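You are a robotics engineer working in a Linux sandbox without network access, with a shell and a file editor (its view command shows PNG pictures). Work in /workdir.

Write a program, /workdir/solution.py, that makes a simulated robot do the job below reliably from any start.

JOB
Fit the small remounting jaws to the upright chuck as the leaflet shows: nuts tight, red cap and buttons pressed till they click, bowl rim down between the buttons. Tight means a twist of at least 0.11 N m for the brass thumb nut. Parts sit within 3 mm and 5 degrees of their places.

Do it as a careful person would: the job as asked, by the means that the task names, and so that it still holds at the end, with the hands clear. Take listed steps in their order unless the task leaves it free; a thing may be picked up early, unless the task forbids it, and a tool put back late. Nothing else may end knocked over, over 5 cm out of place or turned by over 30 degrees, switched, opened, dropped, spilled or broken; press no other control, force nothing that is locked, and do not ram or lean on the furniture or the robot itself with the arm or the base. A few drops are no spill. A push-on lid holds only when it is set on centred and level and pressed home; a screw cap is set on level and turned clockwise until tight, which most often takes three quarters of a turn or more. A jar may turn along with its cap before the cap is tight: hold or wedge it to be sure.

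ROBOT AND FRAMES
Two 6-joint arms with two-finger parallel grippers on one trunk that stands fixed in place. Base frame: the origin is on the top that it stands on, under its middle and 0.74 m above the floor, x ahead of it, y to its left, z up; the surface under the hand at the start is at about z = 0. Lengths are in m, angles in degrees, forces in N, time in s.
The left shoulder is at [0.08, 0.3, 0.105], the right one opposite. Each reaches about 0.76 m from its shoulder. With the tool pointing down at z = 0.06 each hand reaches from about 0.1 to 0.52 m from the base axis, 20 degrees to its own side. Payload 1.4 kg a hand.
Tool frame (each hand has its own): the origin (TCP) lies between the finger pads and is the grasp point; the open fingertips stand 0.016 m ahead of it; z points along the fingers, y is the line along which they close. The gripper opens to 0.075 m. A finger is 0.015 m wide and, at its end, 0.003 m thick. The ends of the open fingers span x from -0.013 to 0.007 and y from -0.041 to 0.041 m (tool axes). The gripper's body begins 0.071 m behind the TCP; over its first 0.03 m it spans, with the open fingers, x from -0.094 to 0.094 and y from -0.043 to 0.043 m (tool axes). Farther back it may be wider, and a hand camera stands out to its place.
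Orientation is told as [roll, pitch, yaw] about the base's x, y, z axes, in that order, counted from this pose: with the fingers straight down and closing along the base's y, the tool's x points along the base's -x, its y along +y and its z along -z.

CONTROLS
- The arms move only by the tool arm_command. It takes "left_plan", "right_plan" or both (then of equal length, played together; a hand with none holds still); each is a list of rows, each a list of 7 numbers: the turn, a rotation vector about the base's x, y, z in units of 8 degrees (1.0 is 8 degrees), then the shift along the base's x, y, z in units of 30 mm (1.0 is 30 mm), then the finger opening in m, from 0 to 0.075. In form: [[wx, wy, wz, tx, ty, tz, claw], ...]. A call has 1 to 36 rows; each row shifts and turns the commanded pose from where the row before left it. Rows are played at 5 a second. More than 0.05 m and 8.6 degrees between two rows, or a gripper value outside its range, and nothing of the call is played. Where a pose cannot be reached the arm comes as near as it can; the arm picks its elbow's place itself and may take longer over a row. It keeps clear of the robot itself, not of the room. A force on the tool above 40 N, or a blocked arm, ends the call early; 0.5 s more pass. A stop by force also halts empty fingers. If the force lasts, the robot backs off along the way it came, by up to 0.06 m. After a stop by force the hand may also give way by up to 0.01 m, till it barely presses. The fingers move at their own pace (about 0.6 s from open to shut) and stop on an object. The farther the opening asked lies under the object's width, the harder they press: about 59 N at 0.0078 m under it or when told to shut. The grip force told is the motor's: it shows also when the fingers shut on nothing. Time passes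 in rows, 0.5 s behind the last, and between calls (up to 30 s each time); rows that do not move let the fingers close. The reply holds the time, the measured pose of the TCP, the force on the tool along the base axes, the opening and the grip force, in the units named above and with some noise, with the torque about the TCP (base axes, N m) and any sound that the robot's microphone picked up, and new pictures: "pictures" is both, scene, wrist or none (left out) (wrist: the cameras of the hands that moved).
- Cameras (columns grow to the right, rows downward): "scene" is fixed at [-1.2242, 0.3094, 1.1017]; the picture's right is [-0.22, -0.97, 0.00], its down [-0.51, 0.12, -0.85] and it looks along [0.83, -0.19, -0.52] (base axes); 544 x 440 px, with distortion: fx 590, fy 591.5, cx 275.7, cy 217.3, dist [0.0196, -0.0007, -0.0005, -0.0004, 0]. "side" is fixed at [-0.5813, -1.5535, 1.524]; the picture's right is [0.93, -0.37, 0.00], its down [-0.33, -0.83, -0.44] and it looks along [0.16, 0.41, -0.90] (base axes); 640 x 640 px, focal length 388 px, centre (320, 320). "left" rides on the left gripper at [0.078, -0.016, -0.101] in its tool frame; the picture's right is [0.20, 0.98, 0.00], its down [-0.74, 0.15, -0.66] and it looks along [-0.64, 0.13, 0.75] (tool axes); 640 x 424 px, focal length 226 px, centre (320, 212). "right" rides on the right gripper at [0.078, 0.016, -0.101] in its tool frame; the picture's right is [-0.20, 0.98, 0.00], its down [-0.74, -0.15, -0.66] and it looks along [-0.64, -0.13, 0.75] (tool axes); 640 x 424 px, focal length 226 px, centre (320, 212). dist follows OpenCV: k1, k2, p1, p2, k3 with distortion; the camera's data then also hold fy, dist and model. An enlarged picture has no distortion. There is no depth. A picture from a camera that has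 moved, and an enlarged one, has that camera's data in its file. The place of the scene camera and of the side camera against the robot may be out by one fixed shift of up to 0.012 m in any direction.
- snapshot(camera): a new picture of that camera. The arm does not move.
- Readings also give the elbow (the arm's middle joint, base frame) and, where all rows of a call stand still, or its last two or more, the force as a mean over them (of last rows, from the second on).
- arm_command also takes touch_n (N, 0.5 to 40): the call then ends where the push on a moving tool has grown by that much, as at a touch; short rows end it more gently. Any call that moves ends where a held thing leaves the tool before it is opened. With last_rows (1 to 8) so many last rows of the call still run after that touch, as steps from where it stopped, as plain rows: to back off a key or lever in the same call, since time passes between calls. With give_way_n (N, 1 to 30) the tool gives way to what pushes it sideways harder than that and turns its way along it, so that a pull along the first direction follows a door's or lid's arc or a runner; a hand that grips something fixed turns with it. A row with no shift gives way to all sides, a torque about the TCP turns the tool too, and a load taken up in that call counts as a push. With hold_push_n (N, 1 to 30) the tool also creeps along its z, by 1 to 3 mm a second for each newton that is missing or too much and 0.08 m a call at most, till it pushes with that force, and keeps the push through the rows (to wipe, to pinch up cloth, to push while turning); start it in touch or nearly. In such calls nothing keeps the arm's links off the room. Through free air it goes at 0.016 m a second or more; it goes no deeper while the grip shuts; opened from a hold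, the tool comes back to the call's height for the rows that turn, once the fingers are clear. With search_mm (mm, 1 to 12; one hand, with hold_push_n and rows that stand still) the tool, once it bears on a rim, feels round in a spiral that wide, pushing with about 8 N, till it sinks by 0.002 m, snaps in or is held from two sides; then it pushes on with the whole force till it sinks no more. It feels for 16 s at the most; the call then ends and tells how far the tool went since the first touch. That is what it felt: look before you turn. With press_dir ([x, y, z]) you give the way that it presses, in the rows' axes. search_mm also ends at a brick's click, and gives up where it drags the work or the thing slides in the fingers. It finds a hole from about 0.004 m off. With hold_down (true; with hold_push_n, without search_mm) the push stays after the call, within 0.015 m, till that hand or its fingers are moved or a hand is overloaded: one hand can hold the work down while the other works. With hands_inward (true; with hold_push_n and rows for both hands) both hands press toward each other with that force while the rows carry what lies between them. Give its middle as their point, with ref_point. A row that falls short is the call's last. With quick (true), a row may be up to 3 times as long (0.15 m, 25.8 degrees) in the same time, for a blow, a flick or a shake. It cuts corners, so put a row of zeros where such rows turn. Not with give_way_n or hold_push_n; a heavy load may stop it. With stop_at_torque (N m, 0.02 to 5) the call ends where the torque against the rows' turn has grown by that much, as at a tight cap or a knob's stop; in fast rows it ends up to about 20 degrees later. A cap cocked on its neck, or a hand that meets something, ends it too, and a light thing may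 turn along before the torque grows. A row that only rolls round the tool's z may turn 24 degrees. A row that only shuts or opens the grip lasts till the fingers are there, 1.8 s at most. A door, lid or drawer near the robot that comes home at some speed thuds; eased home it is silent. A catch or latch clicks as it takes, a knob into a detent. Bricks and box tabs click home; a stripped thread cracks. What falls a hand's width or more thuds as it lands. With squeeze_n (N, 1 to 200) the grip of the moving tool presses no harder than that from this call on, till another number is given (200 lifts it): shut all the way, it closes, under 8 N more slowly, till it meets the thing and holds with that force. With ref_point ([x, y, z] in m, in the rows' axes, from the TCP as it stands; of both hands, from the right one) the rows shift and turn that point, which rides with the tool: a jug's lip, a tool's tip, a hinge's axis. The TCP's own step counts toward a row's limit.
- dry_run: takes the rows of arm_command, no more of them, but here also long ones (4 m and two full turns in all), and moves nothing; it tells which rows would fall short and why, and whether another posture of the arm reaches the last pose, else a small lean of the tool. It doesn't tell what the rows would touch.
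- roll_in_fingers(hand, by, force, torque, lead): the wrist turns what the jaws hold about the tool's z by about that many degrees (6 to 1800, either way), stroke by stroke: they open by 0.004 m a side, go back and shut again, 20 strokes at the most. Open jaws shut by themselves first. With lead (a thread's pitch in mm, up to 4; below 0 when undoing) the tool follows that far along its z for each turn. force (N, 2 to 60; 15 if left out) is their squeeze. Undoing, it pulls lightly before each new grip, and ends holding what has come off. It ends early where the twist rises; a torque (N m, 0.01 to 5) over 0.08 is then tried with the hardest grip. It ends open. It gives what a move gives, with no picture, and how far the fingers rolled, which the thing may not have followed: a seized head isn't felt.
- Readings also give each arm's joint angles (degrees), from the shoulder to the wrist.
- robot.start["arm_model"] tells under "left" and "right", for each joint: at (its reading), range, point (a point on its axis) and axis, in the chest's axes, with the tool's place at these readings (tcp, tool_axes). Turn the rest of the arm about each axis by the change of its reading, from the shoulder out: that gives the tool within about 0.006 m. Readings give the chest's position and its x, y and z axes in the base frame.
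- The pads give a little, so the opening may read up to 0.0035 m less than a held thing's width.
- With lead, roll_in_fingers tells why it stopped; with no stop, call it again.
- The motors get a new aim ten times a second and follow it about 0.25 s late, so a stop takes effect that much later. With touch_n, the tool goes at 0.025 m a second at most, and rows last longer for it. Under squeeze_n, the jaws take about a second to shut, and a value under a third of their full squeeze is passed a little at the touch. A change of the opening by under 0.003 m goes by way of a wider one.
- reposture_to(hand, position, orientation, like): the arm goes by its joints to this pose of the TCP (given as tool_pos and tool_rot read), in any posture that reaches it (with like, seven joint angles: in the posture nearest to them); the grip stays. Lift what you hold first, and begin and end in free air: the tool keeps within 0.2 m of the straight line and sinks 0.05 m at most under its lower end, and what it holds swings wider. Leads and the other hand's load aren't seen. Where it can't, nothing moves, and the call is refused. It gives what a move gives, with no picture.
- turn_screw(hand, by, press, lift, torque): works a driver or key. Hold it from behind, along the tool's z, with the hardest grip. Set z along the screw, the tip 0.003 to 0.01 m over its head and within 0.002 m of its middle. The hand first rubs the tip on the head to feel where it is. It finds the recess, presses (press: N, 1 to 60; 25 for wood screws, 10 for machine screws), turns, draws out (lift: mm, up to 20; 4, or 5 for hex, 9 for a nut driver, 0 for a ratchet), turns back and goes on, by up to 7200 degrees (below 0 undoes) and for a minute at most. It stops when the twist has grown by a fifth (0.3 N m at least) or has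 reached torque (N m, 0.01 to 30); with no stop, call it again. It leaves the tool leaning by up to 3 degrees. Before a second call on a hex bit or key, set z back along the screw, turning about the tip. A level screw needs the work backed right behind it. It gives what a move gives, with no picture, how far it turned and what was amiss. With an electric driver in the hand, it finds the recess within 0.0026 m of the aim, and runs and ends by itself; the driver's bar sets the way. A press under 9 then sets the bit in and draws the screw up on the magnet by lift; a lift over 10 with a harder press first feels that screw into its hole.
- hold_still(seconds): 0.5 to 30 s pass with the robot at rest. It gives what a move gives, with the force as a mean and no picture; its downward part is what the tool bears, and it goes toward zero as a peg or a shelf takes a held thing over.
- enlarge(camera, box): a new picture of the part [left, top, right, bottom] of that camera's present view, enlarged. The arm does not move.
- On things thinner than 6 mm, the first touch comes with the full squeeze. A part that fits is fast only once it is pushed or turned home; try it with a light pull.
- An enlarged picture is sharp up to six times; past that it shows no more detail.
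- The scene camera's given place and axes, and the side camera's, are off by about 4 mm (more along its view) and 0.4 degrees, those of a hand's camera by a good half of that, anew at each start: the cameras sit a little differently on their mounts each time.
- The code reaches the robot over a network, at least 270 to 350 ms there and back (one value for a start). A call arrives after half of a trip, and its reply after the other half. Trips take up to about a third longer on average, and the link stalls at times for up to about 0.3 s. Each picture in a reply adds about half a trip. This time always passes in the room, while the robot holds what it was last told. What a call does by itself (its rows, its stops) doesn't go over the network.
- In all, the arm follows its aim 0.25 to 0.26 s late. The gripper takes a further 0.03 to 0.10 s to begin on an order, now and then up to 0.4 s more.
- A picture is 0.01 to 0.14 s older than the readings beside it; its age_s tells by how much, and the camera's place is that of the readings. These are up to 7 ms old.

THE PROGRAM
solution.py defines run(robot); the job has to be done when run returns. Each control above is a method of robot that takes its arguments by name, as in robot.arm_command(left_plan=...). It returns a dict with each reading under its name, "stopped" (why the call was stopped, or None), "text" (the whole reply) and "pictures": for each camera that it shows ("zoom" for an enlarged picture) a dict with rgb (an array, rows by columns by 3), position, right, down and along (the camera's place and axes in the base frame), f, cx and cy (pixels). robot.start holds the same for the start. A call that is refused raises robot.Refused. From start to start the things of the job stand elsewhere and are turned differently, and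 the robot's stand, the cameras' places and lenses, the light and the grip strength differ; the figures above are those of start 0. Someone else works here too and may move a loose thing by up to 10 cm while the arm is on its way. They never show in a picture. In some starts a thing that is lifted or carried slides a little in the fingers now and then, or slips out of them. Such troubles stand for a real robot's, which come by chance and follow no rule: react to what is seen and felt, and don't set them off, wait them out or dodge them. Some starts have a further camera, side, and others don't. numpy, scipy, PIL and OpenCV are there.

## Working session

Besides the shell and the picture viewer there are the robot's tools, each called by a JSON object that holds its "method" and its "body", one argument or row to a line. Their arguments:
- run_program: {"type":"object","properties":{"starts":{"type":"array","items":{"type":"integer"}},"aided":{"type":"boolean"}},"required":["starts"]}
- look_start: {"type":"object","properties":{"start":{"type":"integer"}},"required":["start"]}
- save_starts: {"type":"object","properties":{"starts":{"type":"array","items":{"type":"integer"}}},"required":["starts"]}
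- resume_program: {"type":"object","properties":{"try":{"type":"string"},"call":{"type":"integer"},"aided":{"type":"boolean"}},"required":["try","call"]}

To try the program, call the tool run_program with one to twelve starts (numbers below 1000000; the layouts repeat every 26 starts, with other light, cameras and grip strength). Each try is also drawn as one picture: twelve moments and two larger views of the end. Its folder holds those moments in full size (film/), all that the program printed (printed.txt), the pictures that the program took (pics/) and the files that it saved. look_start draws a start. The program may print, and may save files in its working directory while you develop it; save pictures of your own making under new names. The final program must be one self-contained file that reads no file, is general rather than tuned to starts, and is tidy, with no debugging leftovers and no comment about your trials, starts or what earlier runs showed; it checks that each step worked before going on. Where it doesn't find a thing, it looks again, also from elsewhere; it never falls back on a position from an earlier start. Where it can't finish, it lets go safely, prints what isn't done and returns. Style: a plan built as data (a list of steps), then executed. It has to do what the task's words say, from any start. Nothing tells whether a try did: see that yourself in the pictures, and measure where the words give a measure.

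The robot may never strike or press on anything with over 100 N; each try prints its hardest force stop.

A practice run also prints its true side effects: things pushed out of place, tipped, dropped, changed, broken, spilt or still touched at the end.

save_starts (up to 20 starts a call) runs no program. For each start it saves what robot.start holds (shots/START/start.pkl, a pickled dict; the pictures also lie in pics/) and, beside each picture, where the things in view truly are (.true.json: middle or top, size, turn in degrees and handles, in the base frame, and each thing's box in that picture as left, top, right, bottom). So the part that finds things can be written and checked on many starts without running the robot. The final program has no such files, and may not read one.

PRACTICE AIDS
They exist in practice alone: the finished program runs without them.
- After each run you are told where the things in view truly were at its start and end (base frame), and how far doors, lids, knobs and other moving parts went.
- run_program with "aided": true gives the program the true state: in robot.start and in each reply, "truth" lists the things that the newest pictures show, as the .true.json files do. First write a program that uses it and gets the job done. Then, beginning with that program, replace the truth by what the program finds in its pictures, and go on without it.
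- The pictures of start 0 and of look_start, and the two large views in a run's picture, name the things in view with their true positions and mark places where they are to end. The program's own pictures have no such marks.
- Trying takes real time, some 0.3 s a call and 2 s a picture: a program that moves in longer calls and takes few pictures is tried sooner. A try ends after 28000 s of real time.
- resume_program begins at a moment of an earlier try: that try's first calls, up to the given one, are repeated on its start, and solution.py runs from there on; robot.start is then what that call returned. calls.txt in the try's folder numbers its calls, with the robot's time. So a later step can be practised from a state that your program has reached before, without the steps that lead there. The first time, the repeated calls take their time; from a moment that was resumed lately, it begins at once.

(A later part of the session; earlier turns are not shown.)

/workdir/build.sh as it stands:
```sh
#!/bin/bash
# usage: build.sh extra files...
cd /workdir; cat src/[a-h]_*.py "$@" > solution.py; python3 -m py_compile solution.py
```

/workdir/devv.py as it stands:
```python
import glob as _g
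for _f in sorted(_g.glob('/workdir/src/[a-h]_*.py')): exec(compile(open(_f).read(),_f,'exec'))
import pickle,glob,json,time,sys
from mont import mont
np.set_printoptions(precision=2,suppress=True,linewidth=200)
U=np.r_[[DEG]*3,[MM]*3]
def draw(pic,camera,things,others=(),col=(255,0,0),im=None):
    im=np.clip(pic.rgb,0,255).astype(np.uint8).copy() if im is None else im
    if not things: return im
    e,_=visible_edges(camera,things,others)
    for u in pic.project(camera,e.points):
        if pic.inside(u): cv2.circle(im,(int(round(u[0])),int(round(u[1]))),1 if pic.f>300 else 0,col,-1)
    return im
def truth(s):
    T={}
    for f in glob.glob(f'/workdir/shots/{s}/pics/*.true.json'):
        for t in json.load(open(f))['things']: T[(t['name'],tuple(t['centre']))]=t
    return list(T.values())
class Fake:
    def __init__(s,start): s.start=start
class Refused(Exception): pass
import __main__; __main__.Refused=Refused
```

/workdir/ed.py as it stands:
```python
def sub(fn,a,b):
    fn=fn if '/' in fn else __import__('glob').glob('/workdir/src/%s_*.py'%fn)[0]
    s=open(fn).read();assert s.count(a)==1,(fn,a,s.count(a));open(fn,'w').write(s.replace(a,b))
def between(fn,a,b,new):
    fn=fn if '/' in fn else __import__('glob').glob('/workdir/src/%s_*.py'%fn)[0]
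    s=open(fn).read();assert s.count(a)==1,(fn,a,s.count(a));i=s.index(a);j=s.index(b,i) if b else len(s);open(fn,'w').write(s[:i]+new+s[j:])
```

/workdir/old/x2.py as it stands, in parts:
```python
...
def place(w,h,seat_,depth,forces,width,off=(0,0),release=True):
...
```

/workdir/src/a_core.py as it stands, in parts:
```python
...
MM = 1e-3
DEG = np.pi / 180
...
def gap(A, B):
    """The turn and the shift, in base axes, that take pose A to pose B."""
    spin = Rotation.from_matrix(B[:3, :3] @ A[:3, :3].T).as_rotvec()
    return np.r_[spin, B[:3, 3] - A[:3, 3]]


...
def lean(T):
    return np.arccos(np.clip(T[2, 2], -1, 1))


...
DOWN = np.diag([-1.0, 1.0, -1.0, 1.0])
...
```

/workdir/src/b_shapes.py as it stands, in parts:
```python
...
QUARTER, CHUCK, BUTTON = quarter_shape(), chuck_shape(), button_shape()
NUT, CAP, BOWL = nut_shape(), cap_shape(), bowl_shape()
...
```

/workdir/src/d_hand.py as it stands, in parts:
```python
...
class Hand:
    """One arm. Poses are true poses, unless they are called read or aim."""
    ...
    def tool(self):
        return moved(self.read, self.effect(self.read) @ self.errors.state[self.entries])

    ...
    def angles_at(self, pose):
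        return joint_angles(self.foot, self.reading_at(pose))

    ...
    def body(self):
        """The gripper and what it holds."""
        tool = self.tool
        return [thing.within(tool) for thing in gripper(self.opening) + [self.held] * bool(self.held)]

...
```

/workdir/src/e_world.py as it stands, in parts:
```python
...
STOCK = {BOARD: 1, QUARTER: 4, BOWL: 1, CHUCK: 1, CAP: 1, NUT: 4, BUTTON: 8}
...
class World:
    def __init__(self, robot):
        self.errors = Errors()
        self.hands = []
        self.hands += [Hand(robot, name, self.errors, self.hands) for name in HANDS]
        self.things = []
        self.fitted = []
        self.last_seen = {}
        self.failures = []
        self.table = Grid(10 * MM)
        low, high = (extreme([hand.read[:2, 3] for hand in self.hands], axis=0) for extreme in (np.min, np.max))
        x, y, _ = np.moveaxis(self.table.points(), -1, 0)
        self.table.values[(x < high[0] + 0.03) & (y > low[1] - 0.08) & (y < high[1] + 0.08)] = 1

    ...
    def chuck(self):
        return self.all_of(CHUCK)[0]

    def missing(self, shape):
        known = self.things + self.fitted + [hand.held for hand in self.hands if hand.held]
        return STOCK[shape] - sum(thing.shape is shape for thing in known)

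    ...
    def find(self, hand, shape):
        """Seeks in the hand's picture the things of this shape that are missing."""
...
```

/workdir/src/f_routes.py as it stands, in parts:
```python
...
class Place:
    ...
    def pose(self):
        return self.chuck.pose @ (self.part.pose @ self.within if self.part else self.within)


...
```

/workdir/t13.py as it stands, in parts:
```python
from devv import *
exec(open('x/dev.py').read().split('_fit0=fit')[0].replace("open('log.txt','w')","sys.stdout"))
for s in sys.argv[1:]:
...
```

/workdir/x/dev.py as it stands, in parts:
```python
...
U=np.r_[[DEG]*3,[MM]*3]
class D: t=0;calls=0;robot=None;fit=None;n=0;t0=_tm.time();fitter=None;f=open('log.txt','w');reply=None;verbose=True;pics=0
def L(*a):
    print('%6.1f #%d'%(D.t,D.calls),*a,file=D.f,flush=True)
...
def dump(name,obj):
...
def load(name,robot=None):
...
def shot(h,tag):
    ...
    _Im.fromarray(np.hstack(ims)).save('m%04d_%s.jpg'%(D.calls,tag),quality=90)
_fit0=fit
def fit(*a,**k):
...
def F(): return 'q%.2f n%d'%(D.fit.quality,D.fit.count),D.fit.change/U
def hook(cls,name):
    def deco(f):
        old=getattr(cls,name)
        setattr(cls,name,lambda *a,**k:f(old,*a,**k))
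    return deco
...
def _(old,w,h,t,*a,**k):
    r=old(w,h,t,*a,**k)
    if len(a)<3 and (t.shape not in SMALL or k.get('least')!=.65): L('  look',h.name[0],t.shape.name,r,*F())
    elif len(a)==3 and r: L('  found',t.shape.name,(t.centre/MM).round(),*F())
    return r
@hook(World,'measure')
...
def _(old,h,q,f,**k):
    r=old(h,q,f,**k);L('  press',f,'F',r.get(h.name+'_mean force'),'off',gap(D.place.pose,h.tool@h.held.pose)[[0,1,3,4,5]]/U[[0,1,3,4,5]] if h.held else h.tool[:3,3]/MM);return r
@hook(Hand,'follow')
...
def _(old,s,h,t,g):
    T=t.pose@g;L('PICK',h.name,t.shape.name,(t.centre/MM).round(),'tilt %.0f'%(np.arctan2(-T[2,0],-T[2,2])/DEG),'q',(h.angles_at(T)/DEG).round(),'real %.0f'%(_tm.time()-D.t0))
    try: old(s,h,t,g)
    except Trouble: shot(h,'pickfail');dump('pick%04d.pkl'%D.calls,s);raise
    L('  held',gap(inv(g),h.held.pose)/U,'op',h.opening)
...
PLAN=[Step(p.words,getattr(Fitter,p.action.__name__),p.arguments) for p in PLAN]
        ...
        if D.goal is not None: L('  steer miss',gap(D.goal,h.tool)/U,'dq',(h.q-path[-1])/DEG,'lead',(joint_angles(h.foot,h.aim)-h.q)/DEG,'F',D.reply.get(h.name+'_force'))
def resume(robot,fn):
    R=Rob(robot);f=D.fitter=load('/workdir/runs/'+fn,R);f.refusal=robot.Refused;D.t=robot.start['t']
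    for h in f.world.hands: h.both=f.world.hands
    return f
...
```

```bash
cd /workdir && cat mont.py && cat > t18.py <<'EOF'
from devv import *
exec(open('x/dev.py').read().split('_fit0=fit')[0].replace("open('log.txt','w')","sys.stdout"))
from PIL import Image
for fn in sys.argv[1:]:
    f=load(fn);w=f.world
    if not hasattr(w,'last_seen'): w.last_seen={}
    for h in w.hands: h.firm=True;h.both=w.hands
    h=[h for h in w.hands if h.name in fn][0]
    def see(self,points=None): pass
    Hand.see=see
    print(fn,'missing',{s.name:w.missing(s) for s in STOCK if w.missing(s)},'last',[s.name for s in w.last_seen])
    before=list(w.things);t0=time.time()
    for s in (CAP,NUT,BUTTON):
        if w.missing(s)>0: w.last_seen.setdefault(s,w.chuck.centre);w.find(h,s)
    new=[t for t in w.things if t not in before]
    for t in new: print('   ',t.shape.name,(t.centre/MM).round(),'lean %.0f'%(lean(t.pose)/DEG))
    print('   %.1fs'%(time.time()-t0))
    im=draw(h.pictures[0],h.camera,new,h.body(),(255,0,255))
    Image.fromarray(im).save('v/'+fn.split('/')[1]+'_'+fn.split('/')[2][:-4]+'.png')
EOF
timeout 550 python3 t18.py runs/034_start21/view*.pkl 2>&1 | cut -c1-200
```

```text
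import sys,numpy as np,cv2
from PIL import Image
def mont(files,out,cols=2,sc=1.0,label=True,crop=None):
    ims=[]
    for f in files:
        im=np.array(Image.open(f).convert('RGB')) if isinstance(f,str) else f.copy()
        if crop: im=im[crop[1]:crop[3],crop[0]:crop[2]]
        if sc!=1: im=cv2.resize(im,None,fx=sc,fy=sc,interpolation=cv2.INTER_AREA if sc<1 else cv2.INTER_CUBIC)
        im=np.ascontiguousarray(im)
        if label and isinstance(f,str): cv2.putText(im,f.split('/')[-1][:-4],(3,14),0,0.5,(255,255,0),1)
        ims.append(im)
    h=max(i.shape[0] for i in ims);w=max(i.shape[1] for i in ims)
    rows=(len(ims)+cols-1)//cols
    S=np.zeros((rows*h,cols*w,3),np.uint8)
    for k,i in enumerate(ims): S[k//cols*h:k//cols*h+i.shape[0],k%cols*w:k%cols*w+i.shape[1]]=i
    Image.fromarray(S).save(out)
if __name__=='__main__':
    mont(sys.argv[4:],sys.argv[1],int(sys.argv[2]),float(sys.argv[3]))
runs/034_start21/view0606_left.pkl missing {'cap': 1, 'nut': 4, 'button': 8} last ['quarter', 'cap', 'nut', 'button']
    button [ 442. -115.    9.] lean 91
    button [455.  37.   9.] lean 90
   5.9s
runs/034_start21/view0607_left.pkl missing {'cap': 1, 'nut': 4, 'button': 8} last ['quarter', 'cap', 'nut', 'button']
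    button [287. 155.  22.] lean 1
    button [247. 131.  28.] lean 91
    button [231. 149.  28.] lean 89
   5.9s
runs/034_start21/view0608_left.pkl missing {'cap': 1, 'nut': 4, 'button': 8} last ['quarter', 'cap', 'nut', 'button']
    nut [195. 188.  26.] lean 1
    nut [202. 149.  26.] lean 0
    button [288. 157.  22.] lean 1
    button [253.  70.  22.] lean 0
    button [236. 157.  28.] lean 90
    button [245. 122.  28.] lean 90
   6.5s
runs/034_start21/view0609_left.pkl missing {'cap': 1, 'nut': 4, 'button': 8} last ['quarter', 'cap', 'nut', 'button']
    cap [ 305. -107.   67.] lean 1
    nut [272.  16.  26.] lean 0
    nut [195. 188.  26.] lean 1
    nut [ 351. -107.   94.] lean 1
    nut [202. 148.  26.] lean 1
    button [236. 157.  27.] lean 91
    button [245. 122.  28.] lean 89
    button [254.  70.  22.] lean 1
    button [295. 157.  22.] lean 0
    button [452.  46.   9.] lean 90
    button [261.  30.  28.] lean 90
   9.7s
runs/034_start21/view0611_right.pkl missing {'cap': 1, 'nut': 4, 'button': 8} last ['quarter', 'cap', 'nut', 'button']
    button [ 217. -326.    9.] lean 91
    button [ 638. -242.    9.] lean 90
   4.6s
runs/034_start21/view0612_right.pkl missing {'cap': 1, 'nut': 4, 'button': 8} last ['quarter', 'cap', 'nut', 'button']
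    cap [ 302. -104.   71.] lean 8
    nut [273.  14.  26.] lean 0
    nut [ 353. -104.   90.] lean 3
    button [254.  69.  22.] lean 1
    button [451.  45.   9.] lean 91
    button [ 218. -327.    9.] lean 90
   7.9s
runs/034_start21/view0613_right.pkl missing {'cap': 1, 'nut': 4, 'button': 8} last ['quarter', 'cap', 'nut', 'button']
    nut [ 350. -102.   95.] lean 2
   6.6s
runs/034_start21/view0614_right.pkl missing {'cap': 1, 'nut': 4, 'button': 8} last ['quarter', 'cap', 'nut', 'button']
    button [ 218. -327.    9.] lean 91
   4.3s
runs/034_start21/view0615_right.pkl missing {'cap': 1, 'nut': 4, 'button': 8} last ['quarter', 'cap', 'nut', 'button']
    cap [ 301. -104.   71.] lean 1
    nut [272.  14.  26.] lean 1
    nut [ 349. -103.   96.] lean 3
    button [298. 167.  28.] lean 91
    button [ 217. -326.    9.] lean 90
   7.9s
runs/034_start21/view0616_right.pkl missing {'cap': 1, 'nut': 4, 'button': 8} last ['quarter', 'cap', 'nut', 'button']
    cap [ 303. -104.   69.] lean 2
    nut [ 348. -104.   97.] lean 2
    button [253.  70.  21.] lean 0
    button [246. 129.  21.] lean 0
    button [451.  45.   9.] lean 91
    button [ 570. -218.    9.] lean 90
   8.2s
runs/034_start21/view0618_left.pkl missing {'cap': 1, 'nut': 4, 'button': 8} last ['quarter', 'cap', 'nut', 'button']
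    button [253.  69.  21.] lean 0
    button [291. 150.  22.] lean 0
    button [235. 157.  27.] lean 90
    button [246. 131.  27.] lean 90
    button [452.  45.   9.] lean 90
   6.1s
runs/034_start21/view0619_left.pkl missing {'cap': 1, 'nut': 4, 'button': 8} last ['quarter', 'cap', 'nut', 'button']
    nut [272.  16.  26.] lean 1
    nut [195. 188.  26.] lean 1
    nut [202. 148.  26.] lean 1
    nut [ 350. -105.   96.] lean 1
    button [254.  70.  21.] lean 0
    button [235. 157.  27.] lean 90
    button [246. 132.  27.] lean 90
    button [455.  37.   9.] lean 90
    button [297. 159.  22.] lean 0
   8.4s
runs/034_start21/view0621_right.pkl missing {'cap': 1, 'nut': 4, 'button': 8} last ['quarter', 'cap', 'nut', 'button']
    cap [ 302. -104.   70.] lean 1
    nut [202. 148.  26.] lean 0
    nut [195. 188.  26.] lean 0
    nut [ 351. -104.   95.] lean 4
    nut [273.  15.  26.] lean 1
    button [253.  70.  21.] lean 1
    button [246. 132.  27.] lean 90
    button [234. 155.  22.] lean 0
    button [295. 164.  22.] lean 0
    button [452.  46.   9.] lean 90
   8.2s
runs/034_start21/view0622_right.pkl missing {'cap': 1, 'nut': 4, 'button': 8} last ['quarter', 'cap', 'nut', 'button']
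    nut [ 349. -103.   97.] lean 1
    button [253.  70.  21.] lean 0
    button [290. 169.  22.] lean 0
    button [245. 129.  22.] lean 0
    button [451.  46.   9.] lean 91
    button [236. 157.  27.] lean 90
   8.9s
```

```bash
cd /workdir && python3 mont.py v/a.png 2 1.25 v/034_start21_view0609_left.png v/034_start21_view0619_left.png v/034_start21_view0621_right.png v/034_start21_view0616_right.png; ls runs/034_start21/film | head -30
```

```text
00_0s.png
01_59s.png
02_97s.png
03_139s.png
04_197s.png
05_274s.png
06_341s.png
07_470s.png
08_646s.png
09_798s.png
10_936s.png
11_1091s.png
```

View /workdir/v/a.png

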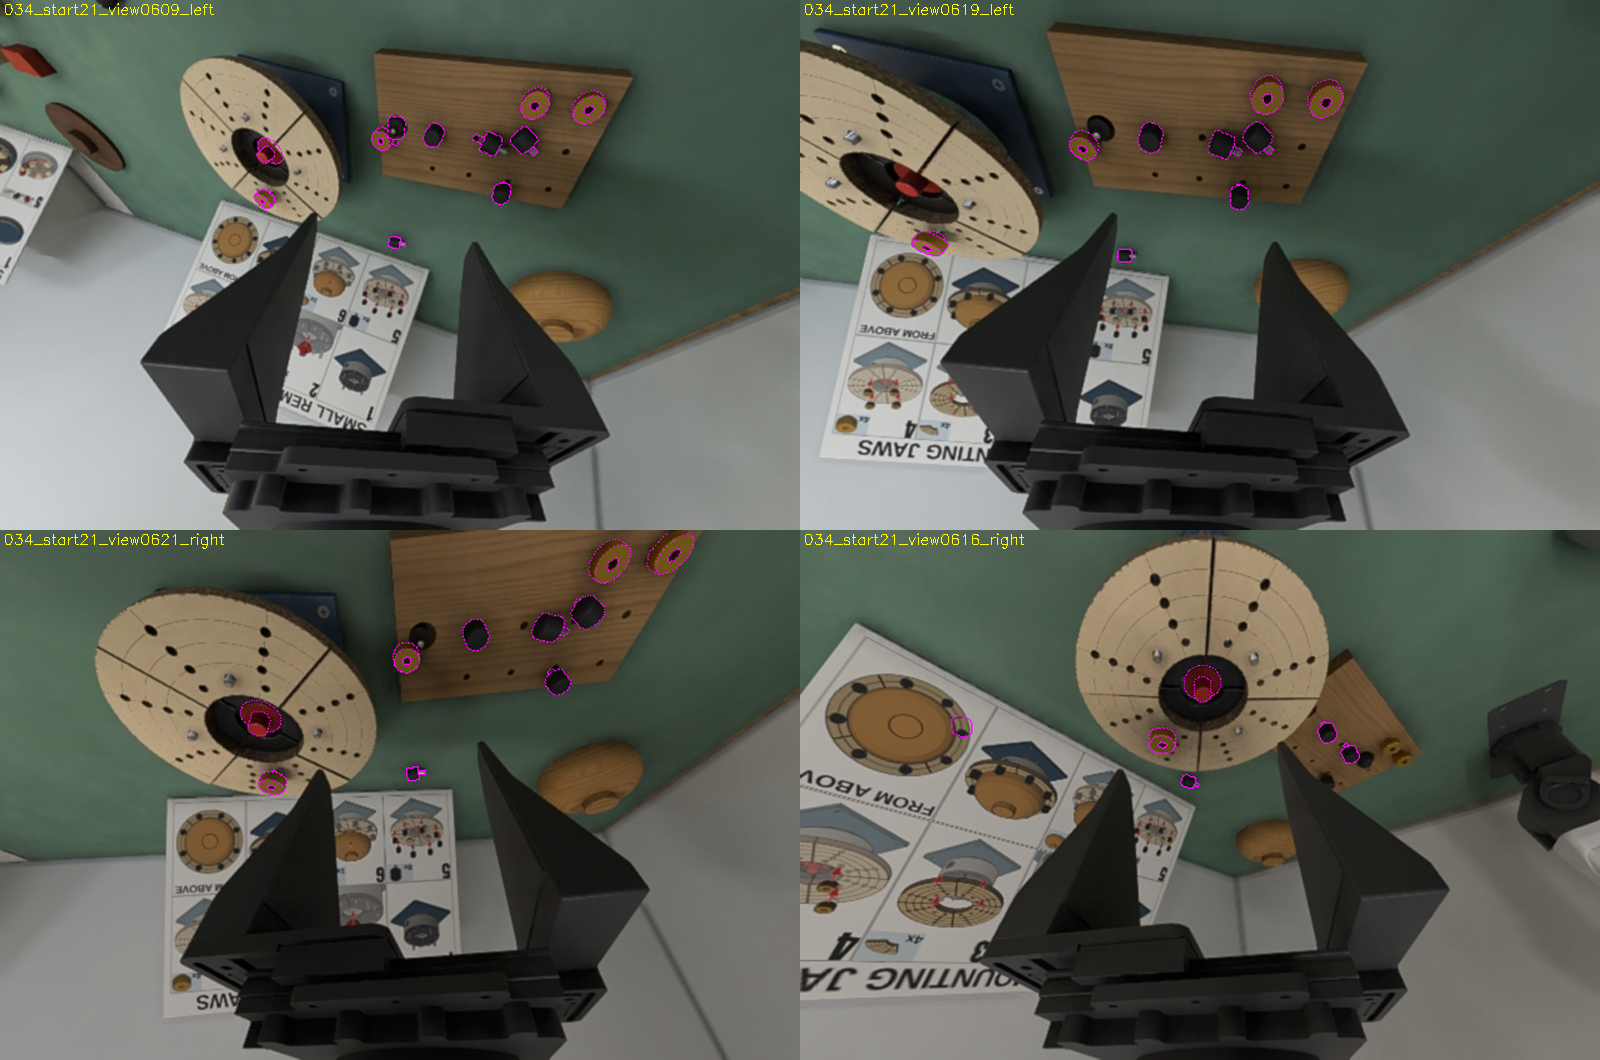

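```bash
cd /workdir && python3 - <<'EOF'
from ed import *
sub('x/dev.py',"""gap(D.place.pose,h.tool@h.held.pose)[[0,1,3,4,5]]/U[[0,1,3,4,5]] if h.held else h.tool[:3,3]/MM)""","""gap(D.place.pose,h.tool@h.held.pose)[[0,1,3,4,5]]/U[[0,1,3,4,5]] if h.held and D.place else gap(q,h.tool)/U)""")
sub('x/dev.py',"""def resume(robot,fn):""","""D.place=None
@hook(Fitter,'set_down')
def _(old,s,h):
    D.place=None;L('SET DOWN',h.name,h.held.shape.name,'firm',h.firm);dump('setdown%04d.pkl'%D.calls,s)
    try: return old(s,h)
    finally: shot(h,'setdown')
@hook(Planner,'stopover')
def _(old,s,h):
    T=old(s,h);P=T@h.held.pose;L('  stopover',(P[:3,3]/MM).round(),'lean %.0f'%(lean(P)/DEG),'tilt %.0f'%(np.arctan2(-T[2,0],-T[2,2])/DEG));return T
@hook(World,'how_it_lies')
def _(old,w,h,shape,spot,up):
    r=old(w,h,shape,spot,up);L('  lies?',shape.name,(r[0][:3,3]/MM).round(),'lean %.0f'%(lean(r[0])/DEG));return r
@hook(Fitter,'visit')
def _(old,s,h,pose):
    L('VISIT',h.name,(pose[:3,3]/MM).round(),(h.angles_at(pose)/DEG).round());old(s,h,pose)
    if s.world.last_seen: shot(h,'visit');dump('visit%04d_%s.pkl'%(D.calls,h.name),s)
def resume(robot,fn):""")
sub('x/dev.py',"L('PICK',h.name,t.shape.name,(t.centre/MM).round(),","L('PICK',h.name,t.shape.name,(t.centre/MM).round(),'lean %.0f'%(lean(t.pose)/DEG),")
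sub('x/dev.py',"(t.centre/MM).round(),*F())\n    return r","(t.centre/MM).round(),'lean %.0f'%(lean(t.pose)/DEG),*F())\n    return r")
EOF
cat > x/e8.py <<'EOF'
def run(robot):
    try:
        f=resume(robot,'037_start106/step_nut_142.pkl')
        PLAN[3].action(f,*PLAN[3].arguments)
    except Exception:
        import traceback;L(traceback.format_exc()[-900:])
    L('END real %.0f s, pictures %d'%(_tm.time()-D.t0,D.pics))
EOF
./build.sh x/dev.py x/e8.py; sed -n 140,152p runs/037_start106/calls.txt | cut -c1-150
```

```text
140 282.2 s arm_command
141 284.3 s arm_command
142 284.8 s enlarge
143 286.1 s dry_run
144 291.4 s arm_command
145 291.9 s enlarge
146 294.3 s arm_command
147 295.7 s arm_command
148 296.2 s enlarge
149 298.2 s arm_command
150 298.7 s dry_run
151 302.1 s arm_command
152 303.4 s arm_command
```

{"method": "resume_program", "body": {
  "try": "037_start106",
  "call": 142
}}

```text
start 106: the program ran to its end; ended at 704 s after 221 calls; force stops 0; side effects: none; picture: runs/038_start106/film.png
truly, at the start (base frame, m): small plywood quarter middle [0.206, -0.359, 0.006], turned -135.0 degrees; small plywood quarter middle [0.36, -0.408, 0.006], turned -87.0 degrees; small plywood quarter middle [0.451, -0.36, 0.006], turned -90.0 degrees; small plywood quarter middle [0.432, -0.072, 0.006], turned -78.0 degrees; rough ash bowl middle [0.469, 0.211, 0.032], turned -54.0 degrees; leaflet middle [0.597, -0.13, 0.133], turned -89.0 degrees; button board middle [0.231, 0.051, 0.009], turned -67.0 degrees; padauk wedge middle [0.313, -0.615, 0.012], turned -90.0 degrees; maple wedge middle [0.243, -0.615, 0.012], turned -90.0 degrees; walnut floor disc middle [0.453, -0.65, 0.012], turned -90.0 degrees; maple wedge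 middle [0.313, -0.7, 0.012], turned -90.0 degrees; walnut wedge middle [0.243, -0.7, 0.012], turned -90.0 degrees
truly, at the end (base frame, m): small plywood quarter middle [0.298, -0.218, 0.078], turned -180.0 degrees; small plywood quarter middle [0.24, -0.16, 0.078], turned 90.0 degrees; small plywood quarter middle [0.298, -0.102, 0.078], turned 0.0 degrees; small plywood quarter middle [0.356, -0.16, 0.078], turned -90.0 degrees; rough ash bowl middle [0.469, 0.211, 0.032], turned -54.0 degrees; red dust cap middle [0.298, -0.16, 0.069], turned -82.0 degrees; brass thumb nut middle [0.344, -0.16, 0.097], turned -149.0 degrees; black jaw button middle [0.199, 0.128, 0.021], turned -67.0 degrees; black jaw button middle [0.238, 0.144, 0.021], turned -67.0 degrees; brass thumb nut middle [0.298, -0.114, 0.097], turned -159.0 degrees; black jaw button middle [0.215, 0.089, 0.021], turned -67.0 degrees; black jaw button middle [0.254, 0.105, 0.021], turned -67.0 degrees; brass thumb nut middle [0.298, -0.206, 0.097], turned -157.0 degrees; black jaw button middle [0.232, 0.05, 0.021], turned -67.0 degrees; black jaw button middle [0.27, 0.066, 0.021], turned -67.0 degrees; brass thumb nut middle [0.251, -0.16, 0.091], turned -167.0 degrees
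Trouble: the right hand stopped: stopped in row 14 (right hand): the held thing left the tool; the commanded pose is now the measured one
Trouble: a nut is not where it was
Trouble: a nut doesn't hold in its place
Trouble: the right hand stopped: stopped in row 7 (right hand): the held thing left the tool; the commanded pose is now the measured one
Trouble: a nut is not where it was
Trouble: the right hand stopped: stopped in row 1 (right hand): the held thing left the tool; the commanded pose is now the measured one
```

```bash
cd /workdir && grep -v "steer miss" runs/038_start106/log.txt | cut -c1-190 | head -190
```

```text
 284.8 #0 STEP nut
 284.8 #0 PICK right nut [214.  -1.  25.] lean 0 tilt 5 q [ 61.  21.   9. -32.  -1.  -1.] real 169
 291.1 #3   look r board True q0.96 n108 [ 0.13 -0.07  0.45 -5.07  0.27  0.71]
 291.1 #3   look r nut True q0.87 n82 [-0.04  0.02  0.01  1.3   0.3   0.17]
 295.3 #6   look r nut True q0.76 n50 [-0.04  0.    0.04 -0.84 -0.15  0.22]
 297.8 #7   held [-0.01  0.48  0.2   2.22  0.18  0.29] op 0.0204
 297.8 #7 PUT right [ 304. -110.   84.]
 301.7 #9    << ['stopped in row 14 (right hand): the held thing left the tool; the commanded pose is now the measured one']
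 301.7 #9 TROUBLE the right hand stopped: stopped in row 14 (right hand): the held thing left the tool; the commanded pose is now the measured one
 304.1 #13   hold True q0.76 n50 [-0.04  0.    0.04 -0.84 -0.15  0.22] op 0.0
 306.6 #14 VISIT right [ 273. -128.  146.] [ 38.  -3.  12. -21.  -3.  -7.]
 310.0 #15   look r board True q0.95 n98 [ 0.04 -0.27 -0.13  1.88 -0.69 -0.02]
 310.0 #15   look r chuck True q0.74 n594 [0.09 0.08 0.19 0.37 0.18 0.18]
 310.0 #16   lies? nut [ 361. -171.    0.] lean 0
 310.0 #17   lies? nut [ 364. -162.    0.] lean 0
 310.0 #18   lies? nut [ 304. -169.   68.] lean 41
 310.0 #18   found nut [ 296. -164.   80.] lean 39 q0.59 n55 [ 0.87  2.07 10.62 -5.81  0.73  6.38]
 310.0 #18 PICK left nut [ 296. -164.   80.] lean 39 tilt 6 q [ -62.   24.   -0.  -54.  -19. -110.] real 194
 329.2 #23   look l nut False q0.38 n33 [-0.07 -0.42 -0.01 -0.08 -2.17  0.27]
 329.2 #23   look l chuck False q0.58 n419 [-0.4   0.69 -0.08 -0.14 -1.39  2.66]
 329.2 #24   lies? nut [ 290. -168.   76.] lean 45
 329.2 #25   lies? nut [ 241. -231.    0.] lean 0
 329.2 #26   lies? nut [ 232. -234.    0.] lean 0
 329.2 #27   lies? nut [ 247. -222.    0.] lean 0
 329.2 #27 TROUBLE a nut is not where it was
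 337.3 #29 VISIT left [ 261. -103.  212.] [-65.  25. -35. -22.   1.   4.]
 342.5 #30   look l chuck True q0.66 n553 [-0.38  0.38  0.19 -0.18 -0.3   1.95]
 342.5 #31   lies? nut [ 346. -231.    0.] lean 0
 342.5 #32   lies? nut [ 301. -161.   74.] lean 89
 342.5 #33   lies? nut [ 340. -222.    0.] lean 0
 342.5 #34   lies? nut [ 298. -175.   67.] lean 43
 342.5 #34 VISIT right [ 261. -225.  212.] [ 10. -20.  13. -10.  21.  46.]
 358.4 #36   look r chuck True q0.72 n582 [ 0.41  0.15  0.34 -0.67  2.41  1.04]
 358.4 #37   lies? nut [ 296. -156.   73.] lean 45
 358.4 #38   lies? nut [337. -93.   0.] lean 0
 358.4 #39   lies? nut [ 294. -158.   75.] lean 43
 358.4 #40   lies? nut [346. -99.   0.] lean 0
 358.4 #40 VISIT left [278. -96. 212.] [-60.  26. -37. -20.  -9. -13.]
 373.8 #42   look l chuck True q0.67 n557 [-0.13  0.48 -0.09 -2.39 -0.7   0.22]
 373.8 #43   lies? nut [ 325. -243.    0.] lean 0
 373.8 #44   lies? nut [ 303. -162.   74.] lean 90
 373.8 #45   lies? nut [ 322. -234.    0.] lean 0
 373.8 #46   lies? nut [ 300. -159.   77.] lean 48
 373.8 #46 VISIT right [220.  25. 155.] [ 63.  17. -12. -17.  -2.  -2.]
 390.1 #48   look r board True q0.99 n122 [ 0.34  0.02  0.41 -2.24  1.02  0.94]
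 390.1 #48 VISIT left [203.  54. 155.] [-61.  -0.   6. -15.  11.  60.]
 401.5 #50   look l board True q0.99 n140 [ 0.09  0.08 -0.06 -0.17 -0.18  1.03]
 401.5 #50   look l chuck False q0.56 n414 [ 0.02 -0.03  0.1   0.36  0.34  0.04]
 401.5 #51   lies? nut [ 298. -169.   74.] lean 90
 401.5 #52   lies? nut [ 276. -155.   96.] lean 88
 401.5 #53   lies? nut [ 289. -154.   82.] lean 90
 401.5 #54   lies? nut [ 294. -171.   82.] lean 90
 401.5 #54 VISIT left [254.  83. 155.] [-48.   2.   4. -12. -16. -71.]
 414.1 #55   look l board True q0.81 n96 [ 0.08 -0.07  0.22  0.24  0.42  0.94]
 414.1 #55   look l chuck True q0.70 n227 [-0.4   0.42  0.09  0.32  0.41  0.39]
 414.1 #55 VISIT right [ 301. -117.  146.] [ 36.   3.   6. -21.  -3.  -5.]
 425.4 #57   look r board True q0.88 n45 [ 0.04 -0.    0.26 -1.17  0.63  0.33]
 425.4 #57   look r chuck True q0.71 n533 [ 0.16 -0.06  0.14  0.35  0.17  0.23]
 425.4 #58   lies? nut [ 304. -160.   73.] lean 53
 425.4 #58   found nut [ 297. -163.   80.] lean 58 q0.72 n68 [ 2.9  -4.68  4.65 -1.78  0.32  2.97]
 425.4 #58 PICK right nut [ 297. -163.   80.] lean 58 tilt 35 q [ 28. -23.  45. -54.   3.   7.] real 288
 433.0 #61   look r nut True q0.76 n57 [ 0.23  0.04 -1.23  1.2  -0.07 -0.2 ]
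 437.2 #64   look r nut True q0.84 n36 [-0.12  0.13  0.19  1.25 -0.37 -0.02]
 439.7 #65   held [-0.18  0.28 -0.54  0.4  -0.14 -0.43] op 0.0204
 439.7 #65 SET DOWN right nut firm True
 439.7 #65   stopover [ 120. -100.    0.] lean 3 tilt -20
 446.4 #67   look r board True q1.00 n26 [-0.22  0.06  0.11 -0.53 -1.65 -1.11]
 446.4 #67   look r chuck True q0.70 n297 [-0.25 -0.07  0.34 -0.6  -0.57  1.95]
 450.1 #68   press 3 F [0.78, 0.31, 2.27] off [ 1.99 -0.61  0.16  2.3   7.6  -2.19]
 454.7 #71   look r board True q1.00 n31 [ 0.01  0.05  0.17 -0.92  0.35 -0.29]
 454.7 #71   look r chuck True q0.70 n134 [-0.11 -0.06  0.13 -0.67 -0.38  1.12]
 454.7 #72   lies? nut [123. -93.  -0.] lean 0
 454.7 #72   found nut [123. -92.   7.] lean 0 q0.71 n67 [-0.5   0.14  0.01  0.2   0.25 -1.28]
 454.7 #72 PICK right nut [123. -92.   7.] lean 0 tilt 5 q [ 71.  -2.  41. -41.  -1.  -3.] real 321
 463.6 #75   look r nut True q0.68 n64 [-0.08  0.02  0.01  0.19  0.62 -1.88]
 467.8 #78   look r nut True q0.69 n46 [-0.09  0.11 -0.    0.15 -0.25 -0.42]
 470.3 #79   held [ 0.13 -0.    0.07 -0.02  0.34 -0.41] op 0.0205
 470.3 #79 PUT right [ 351. -155.   84.]
 476.5 #82   hold True q0.73 n48 [-0.04  0.   -0.13 -0.13  0.18  0.02] op 0.0205
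 476.5 #82   look r chuck True q0.64 n427 [ 0.38  0.03 -0.01  0.62 -0.27  1.16]
 476.5 #82   aim tip [ 0.38  0.43 20.06] lean 1.0
 478.9 #84   hold True q0.73 n48 [-0.02 -0.   -0.14 -0.13  0.21  0.03] op 0.0205
 478.9 #84   look r chuck True q0.63 n426 [ 0.16 -0.02 -0.04  0.13  0.   -0.05]
 478.9 #84   aim tip [-0.19  0.   12.75] lean 0.4
 482.9 #86   press 3 F [2.09, 1.3, 0.17] off [-0.85  0.93 -0.63 -0.01 -0.39]
 486.3 #87   follow 6 3 off [ 0.82  0.45  0.67 -5.56] M 0.01 op 0.0205 sq 56.8
 488.2 #88   press -5 F [-0.1, -0.41, -1.64] off [ 0.11  0.45 -1.35  1.01 10.27]
 488.2 #88 TROUBLE a nut doesn't hold in its place
 490.3 #92   hold True q0.67 n44 [-0.02 -0.   -0.08 -0.13  0.21  0.03] op 0.0205
 490.3 #92 PUT right [ 259. -157.   85.]
 498.3 #95   hold True q0.68 n45 [-0.02 -0.   -0.27 -0.02  0.07  0.06] op 0.0205
 498.3 #95   look r chuck True q0.72 n434 [0.02 0.04 0.21 0.08 0.38 0.28]
 498.3 #95   aim tip [ 0.56 -0.4  24.14] lean 0.5
 500.7 #97   hold True q0.67 n44 [-0.02 -0.   -0.28  0.01  0.03  0.03] op 0.0205
 500.7 #97   look r chuck True q0.71 n413 [ 0.15  0.17  0.18 -0.66  0.56 -0.13]
 500.7 #97   aim tip [ 1.08  0.8  13.42] lean 0.2
 502.7 #99   hold True q0.71 n47 [-0.01 -0.   -0.21 -0.1   0.16  0.05] op 0.0205
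 502.7 #99   look r chuck True q0.70 n394 [-0.03  0.07 -0.09  0.45 -0.54  0.26]
 502.7 #99   aim tip [-1.02 -0.78 13.22] lean 0.4
 504.7 #101   hold True q0.70 n46 [-0.02 -0.   -0.22 -0.05  0.09 -0.01] op 0.0205
 504.7 #101   look r chuck True q0.71 n406 [ 0.06  0.04 -0.09  0.21 -0.29  0.08]
 504.7 #101   aim tip [-0.19 -0.09 13.12] lean 0.2
 508.5 #103   press 3 F [1.41, 1.6, 0.06] off [ 1.7   0.95  0.05 -0.06  1.66]
 512.0 #104   follow 6 3 off [ 1.06  0.7   0.73 -3.81] M 0.01 op 0.0205 sq 57.2
 513.6 #105   press -5 F [0.0, -0.16, -1.43] off [ 0.74 -0.03 -1.24  1.01  6.67]
 517.9 #108   put -> False
 517.9 #109   look r chuck True q0.58 n441 [-0.01  0.43  0.15 -0.43 -0.23  0.22]
 517.9 #109   measure nut False q0.17 n16 [ 0.98  0.89  0.08  0.79 -0.39 -0.64]
 517.9 #109   confirm nut False [-46.   0.  18.] lean 0.0
 517.9 #109 PICK right nut [198.  37.  25.] lean 0 tilt 12 q [ 66.  21.   9. -39.  -2.  -5.] real 411
 526.1 #112   look r board True q0.98 n117 [ 0.23 -0.1   0.08 -0.34  0.67  0.5 ]
 526.1 #112   look r nut True q0.97 n91 [-0.03  0.05 -0.01  0.01 -0.19  0.23]
 530.3 #115   look r nut True q0.92 n65 [-0.01 -0.    0.06 -0.74 -0.05  0.33]
 532.9 #116   held [-0.22 -0.3  -0.34  0.08  0.2  -2.2 ] op 0.0205
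 532.9 #116 PUT right [ 306. -202.   84.]
 539.3 #119   hold True q0.90 n64 [ 0.01 -0.01  0.    0.09 -0.12 -0.02] op 0.0205
 539.3 #119   look r chuck True q0.62 n413 [ 0.21  0.23  0.09  0.32  0.19 -0.02]
 539.3 #119   aim tip [-1.2   0.49 24.15] lean 0.6
 541.7 #121   hold True q0.89 n63 [ 0.02 -0.01 -0.07  0.12 -0.16 -0.02] op 0.0205
 541.7 #121   look r chuck True q0.61 n392 [ 0.19  0.23 -0.21 -0.17 -0.25  0.27]
 541.7 #121   aim tip [ 0.79  0.79 13.67] lean 0.3
 543.6 #123   hold True q0.86 n61 [ 0.   -0.    0.01  0.12 -0.18 -0.03] op 0.0205
 543.6 #123   look r chuck True q0.62 n393 [-0.06  0.06 -0.02  0.12 -0.21 -0.09]
 543.6 #123   aim tip [ 0.06 -0.66 13.7 ] lean 0.3
 545.6 #125   hold True q0.90 n64 [ 0.   -0.   -0.07  0.11 -0.13 -0.03] op 0.0205
 545.6 #125   look r chuck True q0.62 n398 [ 0.05  0.1   0.01 -0.06  0.34  0.01]
 545.6 #125   aim tip [ 1.01 -0.02 13.66] lean 0.3
 547.5 #127   hold True q0.92 n65 [ 0.01 -0.01 -0.02  0.11 -0.12 -0.02] op 0.0205
 547.5 #127   look r chuck True q0.62 n399 [ 0.04  0.08  0.06 -0.26  0.15 -0.08]
 547.5 #127   aim tip [ 0.54  0.41 13.61] lean 0.3
 551.4 #129   press 3 F [2.08, 1.1, 4.61] off [ 0.55  0.66 -0.55 -0.17  5.61]
 554.8 #130   follow 6 3 off [ 0.62 -0.06 -0.25 -0.46] M 0.02 op 0.0205 sq 56.8
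 556.5 #131   press -5 F [-0.41, -0.8, -5.92] off [ 0.24 -0.05 -0.14  0.14  5.66]
 561.0 #134   put -> False
 561.0 #135   look r chuck True q0.61 n510 [ 0.05  0.16  0.11  0.   -1.    0.06]
 561.0 #135   measure nut True q0.97 n91 [ 0.32 -0.16 -0.25 -0.94 -0.67  0.09]
 561.0 #135   confirm nut True [ -0.6 -45.1  18.1] lean 0.4
 561.0 #135 PICK right nut [182.  75.  26.] lean 0 tilt 12 q [ 71.  27.   0. -36.  -0.   5.] real 461
 569.4 #138   look r board True q0.98 n93 [ 0.22  0.02  0.17 -0.48  0.67  0.51]
 569.4 #138   look r nut True q0.97 n91 [-0.01  0.05  0.02 -0.13  0.09  0.21]
 573.6 #141   look r nut True q0.91 n63 [ 0.    0.    0.01 -0.07 -0.12  0.16]
 576.1 #142   held [ 0.04  0.2   0.07 -0.25  0.23  0.35] op 0.0204
 576.1 #142 PUT right [ 351. -156.   84.]
 578.5 #144    << ['stopped in row 7 (right hand): the held thing left the tool; the commanded pose is now the measured one']
 578.5 #144   SETTLE off [ 45.14  15.8  -25.89   9.68  -0.62  -1.06] F [-1.3, -3.8, -1.8]
 578.5 #144 TROUBLE the right hand stopped: stopped in row 7 (right hand): the held thing left the tool; the commanded pose is now the measured one
 580.8 #148   hold True q0.91 n63 [ 0.    0.    0.01 -0.07 -0.12  0.16] op 0.0
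 583.2 #149 VISIT right [173.  37. 146.] [ 70.  15.  -7. -19.   0.   5.]
 585.7 #150   look r board True q0.99 n121 [ 0.23  0.02 -0.01  0.43  0.14  0.31]
 585.7 #151   lies? nut [184.  75.  19.] lean 0
 585.7 #151   found nut [184.  75.  26.] lean 0 q0.91 n86 [ 0.22 -0.    0.   -0.04 -0.07  0.17]
 585.7 #151 PICK right nut [184.  75.  26.] lean 0 tilt 5 q [ 71.  33. -10. -26.  -0.   6.] real 483
 593.1 #154   look r board True q1.00 n98 [ 0.18 -0.11  0.02  0.16  0.43  0.28]
 593.1 #154   look r nut False q0.06 n6 [-0.01  0.01  0.02 -7.67 -2.01 -2.9 ]
 593.1 #154   look r bowl True q0.63 n52 [-0.1   0.15  0.2   0.04  1.73 -0.04]
 593.1 #154   look r board True q1.00 n97 [ 0.05 -0.02  0.    0.   -0.02 -0.02]
 593.1 #155   lies? nut [219.  19.  19.] lean 0
 593.1 #155   found nut [219.  19.  26.] lean 0 q0.98 n92 [-0.09 -0.02 -0.   -0.1  -0.04  0.19]
 593.1 #155 TROUBLE a nut is not where it was
 598.2 #157 PICK right nut [219.  19.  26.] lean 0 tilt 20 q [ 63.  12.  21. -50.  -4.  -6.] real 493
 604.1 #160   look r board True q1.00 n116 [ 0.04 -0.05 -0.07  1.18 -0.12 -0.07]
 604.1 #160   look r nut True q0.90 n87 [ 0.08  0.04  0.    0.18 -0.32  0.08]
 608.5 #163   look r nut True q0.92 n67 [-0.04  0.06 -0.   -0.09 -0.53 -0.01]
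 611.0 #164   held [-0.13 -0.32 -0.37 -1.78  0.3  -2.49] op 0.0209
 611.0 #164 PUT right [ 304. -110.   85.]
 616.7 #167   hold True q0.95 n69 [-0.04  0.02 -0.48  0.05 -0.    0.  ] op 0.0205
 616.7 #167   look r chuck True q0.56 n400 [ 0.17  0.33 -0.04 -0.08 -0.11  0.58]
 616.7 #167   aim tip [-0.64  1.88 23.86] lean 0.3
 619.1 #169   hold True q0.95 n69 [-0.03  0.01 -0.43  0.01  0.06  0.01] op 0.0205
 619.1 #169   look r chuck True q0.59 n419 [ 0.18  0.04 -0.03 -0.04 -0.38  0.1 ]
 619.1 #169   aim tip [ 0.03  0.12 12.96] lean 0.3
 623.1 #171   press 3 F [1.56, 0.94, 3.57] off [-1.1   0.38 -0.52  0.04  5.08]
 626.5 #172   follow 6 3 off [ 0.58 -0.45  0.51 -0.58] M 0.01 op 0.0208 sq 57.4
 628.4 #173   press -5 F [-0.39, -1.57, -7.77] off [-0.77  0.57 -0.42  1.21  5.89]
 632.9 #176   put -> False
 632.9 #177   look r chuck True q0.52 n513 [-0.24 -0.21  0.16  0.13  0.39  0.24]
 632.9 #177   measure nut True q0.87 n85 [-0.08  0.07  0.38  0.14  0.04 -0.49]
 632.9 #177   confirm nut True [-0.  46.1 17.5] lean 0.1
 632.9 #177 PICK right nut [165. 114.  26.] lean 0 tilt 5 q [ 73.  41. -23. -20.  -4. -27.] real 523
 640.1 #180   look r board True q0.98 n122 [ 0.2   0.15  0.1  -0.09  0.56 -0.03]
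 640.1 #180   look r nut True q0.98 n92 [ 0.03  0.05 -0.   -0.25 -0.03  0.31]
 644.5 #183   look r nut True q0.87 n60 [ 0.    0.01  0.02 -0.06  0.67  0.5 ]
 647.0 #184   held [ 0.04 -0.17 -0.09 -1.96  0.21 -1.29] op 0.0
 647.0 #184 PUT right [ 351. -155.   84.]
 648.4 #186    << ['stopped in row 1 (right hand): the held thing left the tool; the commanded pose is now the measured one']
 648.4 #186   SETTLE off [ 48.44  23.9  -19.9   -3.97  -2.01 -19.13] F [-0.3, -1.7, -0.2]
 648.4 #186 TROUBLE the right hand stopped: stopped in row 1 (right hand): the held thing left the tool; the commanded pose is now the measured one
 650.8 #190   hold True q0.87 n60 [ 0.    0.01  0.02 -0.06  0.67  0.5 ] op 0.0
 653.2 #191 VISIT right [145.  79. 146.] [ 76.  23. -18. -16.  -5. -15.]
 656.5 #192   look r board True q0.99 n135 [ 0.11 -0.05  0.15 -0.72  0.49  0.21]
```

```bash
cd /workdir && ls runs/038_start106/*.jpg | sed 's/.*\///' | tr '\n' ' '; tail -32 runs/038_start106/log.txt | grep -v "steer miss" | cut -c1-170; python3 mont.py v/a.png 1 1.0 runs/038_start106/m0058_visit.jpg runs/038_start106/m0072_setdown.jpg runs/038_start106/m0109_putfail.jpg
```

```text
m0018_visit.jpg m0027_pickfail.jpg m0034_visit.jpg m0040_visit.jpg m0046_visit.jpg m0048_visit.jpg m0054_visit.jpg m0055_visit.jpg m0058_visit.jpg m0072_setdown.jpg m0084_lined.jpg m0101_lined.jpg m0109_putfail.jpg m0127_lined.jpg m0135_put.jpg m0144_settle.jpg m0151_visit.jpg m0155_pickfail.jpg m0169_lined.jpg m0177_put.jpg m0186_settle.jpg m0193_visit.jpg m0213_lined.jpg m0221_put.jpg  664.2 #196   look r board True q0.95 n60 [ 0.07  0.01 -0.09  0.68 -0.25 -0.27]
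 664.2 #196   look r nut True q0.93 n93 [ 0.17  0.04 -0.    0.02 -0.35  0.46]
 668.4 #199   look r nut True q0.92 n71 [-0.04  0.09  0.02 -0.5  -0.67 -0.02]
 671.0 #200   held [-0.18  0.03  0.04  1.37  0.33 -0.76] op 0.0204
 671.0 #200 PUT right [ 351. -155.   84.]
 677.8 #203   hold True q0.95 n73 [-0.05  0.03 -0.14  0.04 -0.02 -0.04] op 0.0204
 677.8 #203   look r chuck True q0.48 n405 [ 0.29  0.22  0.1  -0.41  1.02  0.42]
 677.8 #203   aim tip [ 0.12 -0.34 20.32] lean 1.0
 680.3 #205   hold True q0.96 n74 [-0.07  0.04 -0.12  0.09 -0.1  -0.05] op 0.0204
 680.3 #205   look r chuck True q0.48 n405 [ 0.13  0.05 -0.17  0.33 -0.56  0.02]
 680.3 #205   aim tip [-1.18  0.18 11.9 ] lean 0.3
 682.4 #207   hold True q0.95 n73 [-0.07  0.04 -0.12  0.1  -0.11 -0.04] op 0.0204
 682.4 #207   look r chuck True q0.49 n413 [-0.03 -0.01 -0.02  0.2  -0.09  0.02]
 682.4 #207   aim tip [-0.35 -0.73 11.35] lean 0.2
 684.6 #209   hold True q0.96 n74 [-0.07  0.04 -0.14  0.08 -0.09 -0.04] op 0.0204
 684.6 #209   look r chuck True q0.49 n412 [ 0.01  0.04 -0.02 -0.16  0.23  0.04]
 684.6 #209   aim tip [-0.17 -0.43 11.44] lean 0.2
 686.7 #211   hold True q0.96 n74 [-0.07  0.03 -0.09  0.06 -0.06 -0.03] op 0.0204
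 686.7 #211   look r chuck True q0.48 n400 [-0.    0.03 -0.07 -0.12 -0.38 -0.13]
 686.7 #211   aim tip [ 1.14  0.77 11.16] lean 0.7
 688.9 #213   hold True q0.95 n73 [-0.07  0.04 -0.14  0.1  -0.11 -0.04] op 0.0204
 688.9 #213   look r chuck True q0.47 n393 [-0.04 -0.   -0.07  0.19 -0.38 -0.  ]
 688.9 #213   aim tip [-0.83 -0.09 10.56] lean 0.2
 693.1 #215   press 3 F [1.55, -0.01, 3.56] off [-0.36  0.12 -0.74 -0.72  6.12]
 696.5 #216   follow 6 3 off [ 1.2  -0.81  0.07 -0.1 ] M 0.07 op 0.0204 sq 56.7
 698.5 #217   press -5 F [0.54, -0.52, -5.83] off [ 0.55  1.19 -0.7   1.04  6.31]
 703.3 #220   put -> False
 703.3 #221   look r chuck True q0.67 n580 [-0.12  0.11 -0.15  0.76 -1.28  0.17]
 703.3 #221   measure nut True q0.93 n93 [-0.15 -0.19 -0.1  -0.7   0.38 -0.1 ]
 703.3 #221   confirm nut True [45.3  0.4 17.9] lean 0.2
 703.3 #221 END real 588 s, pictures 133
```

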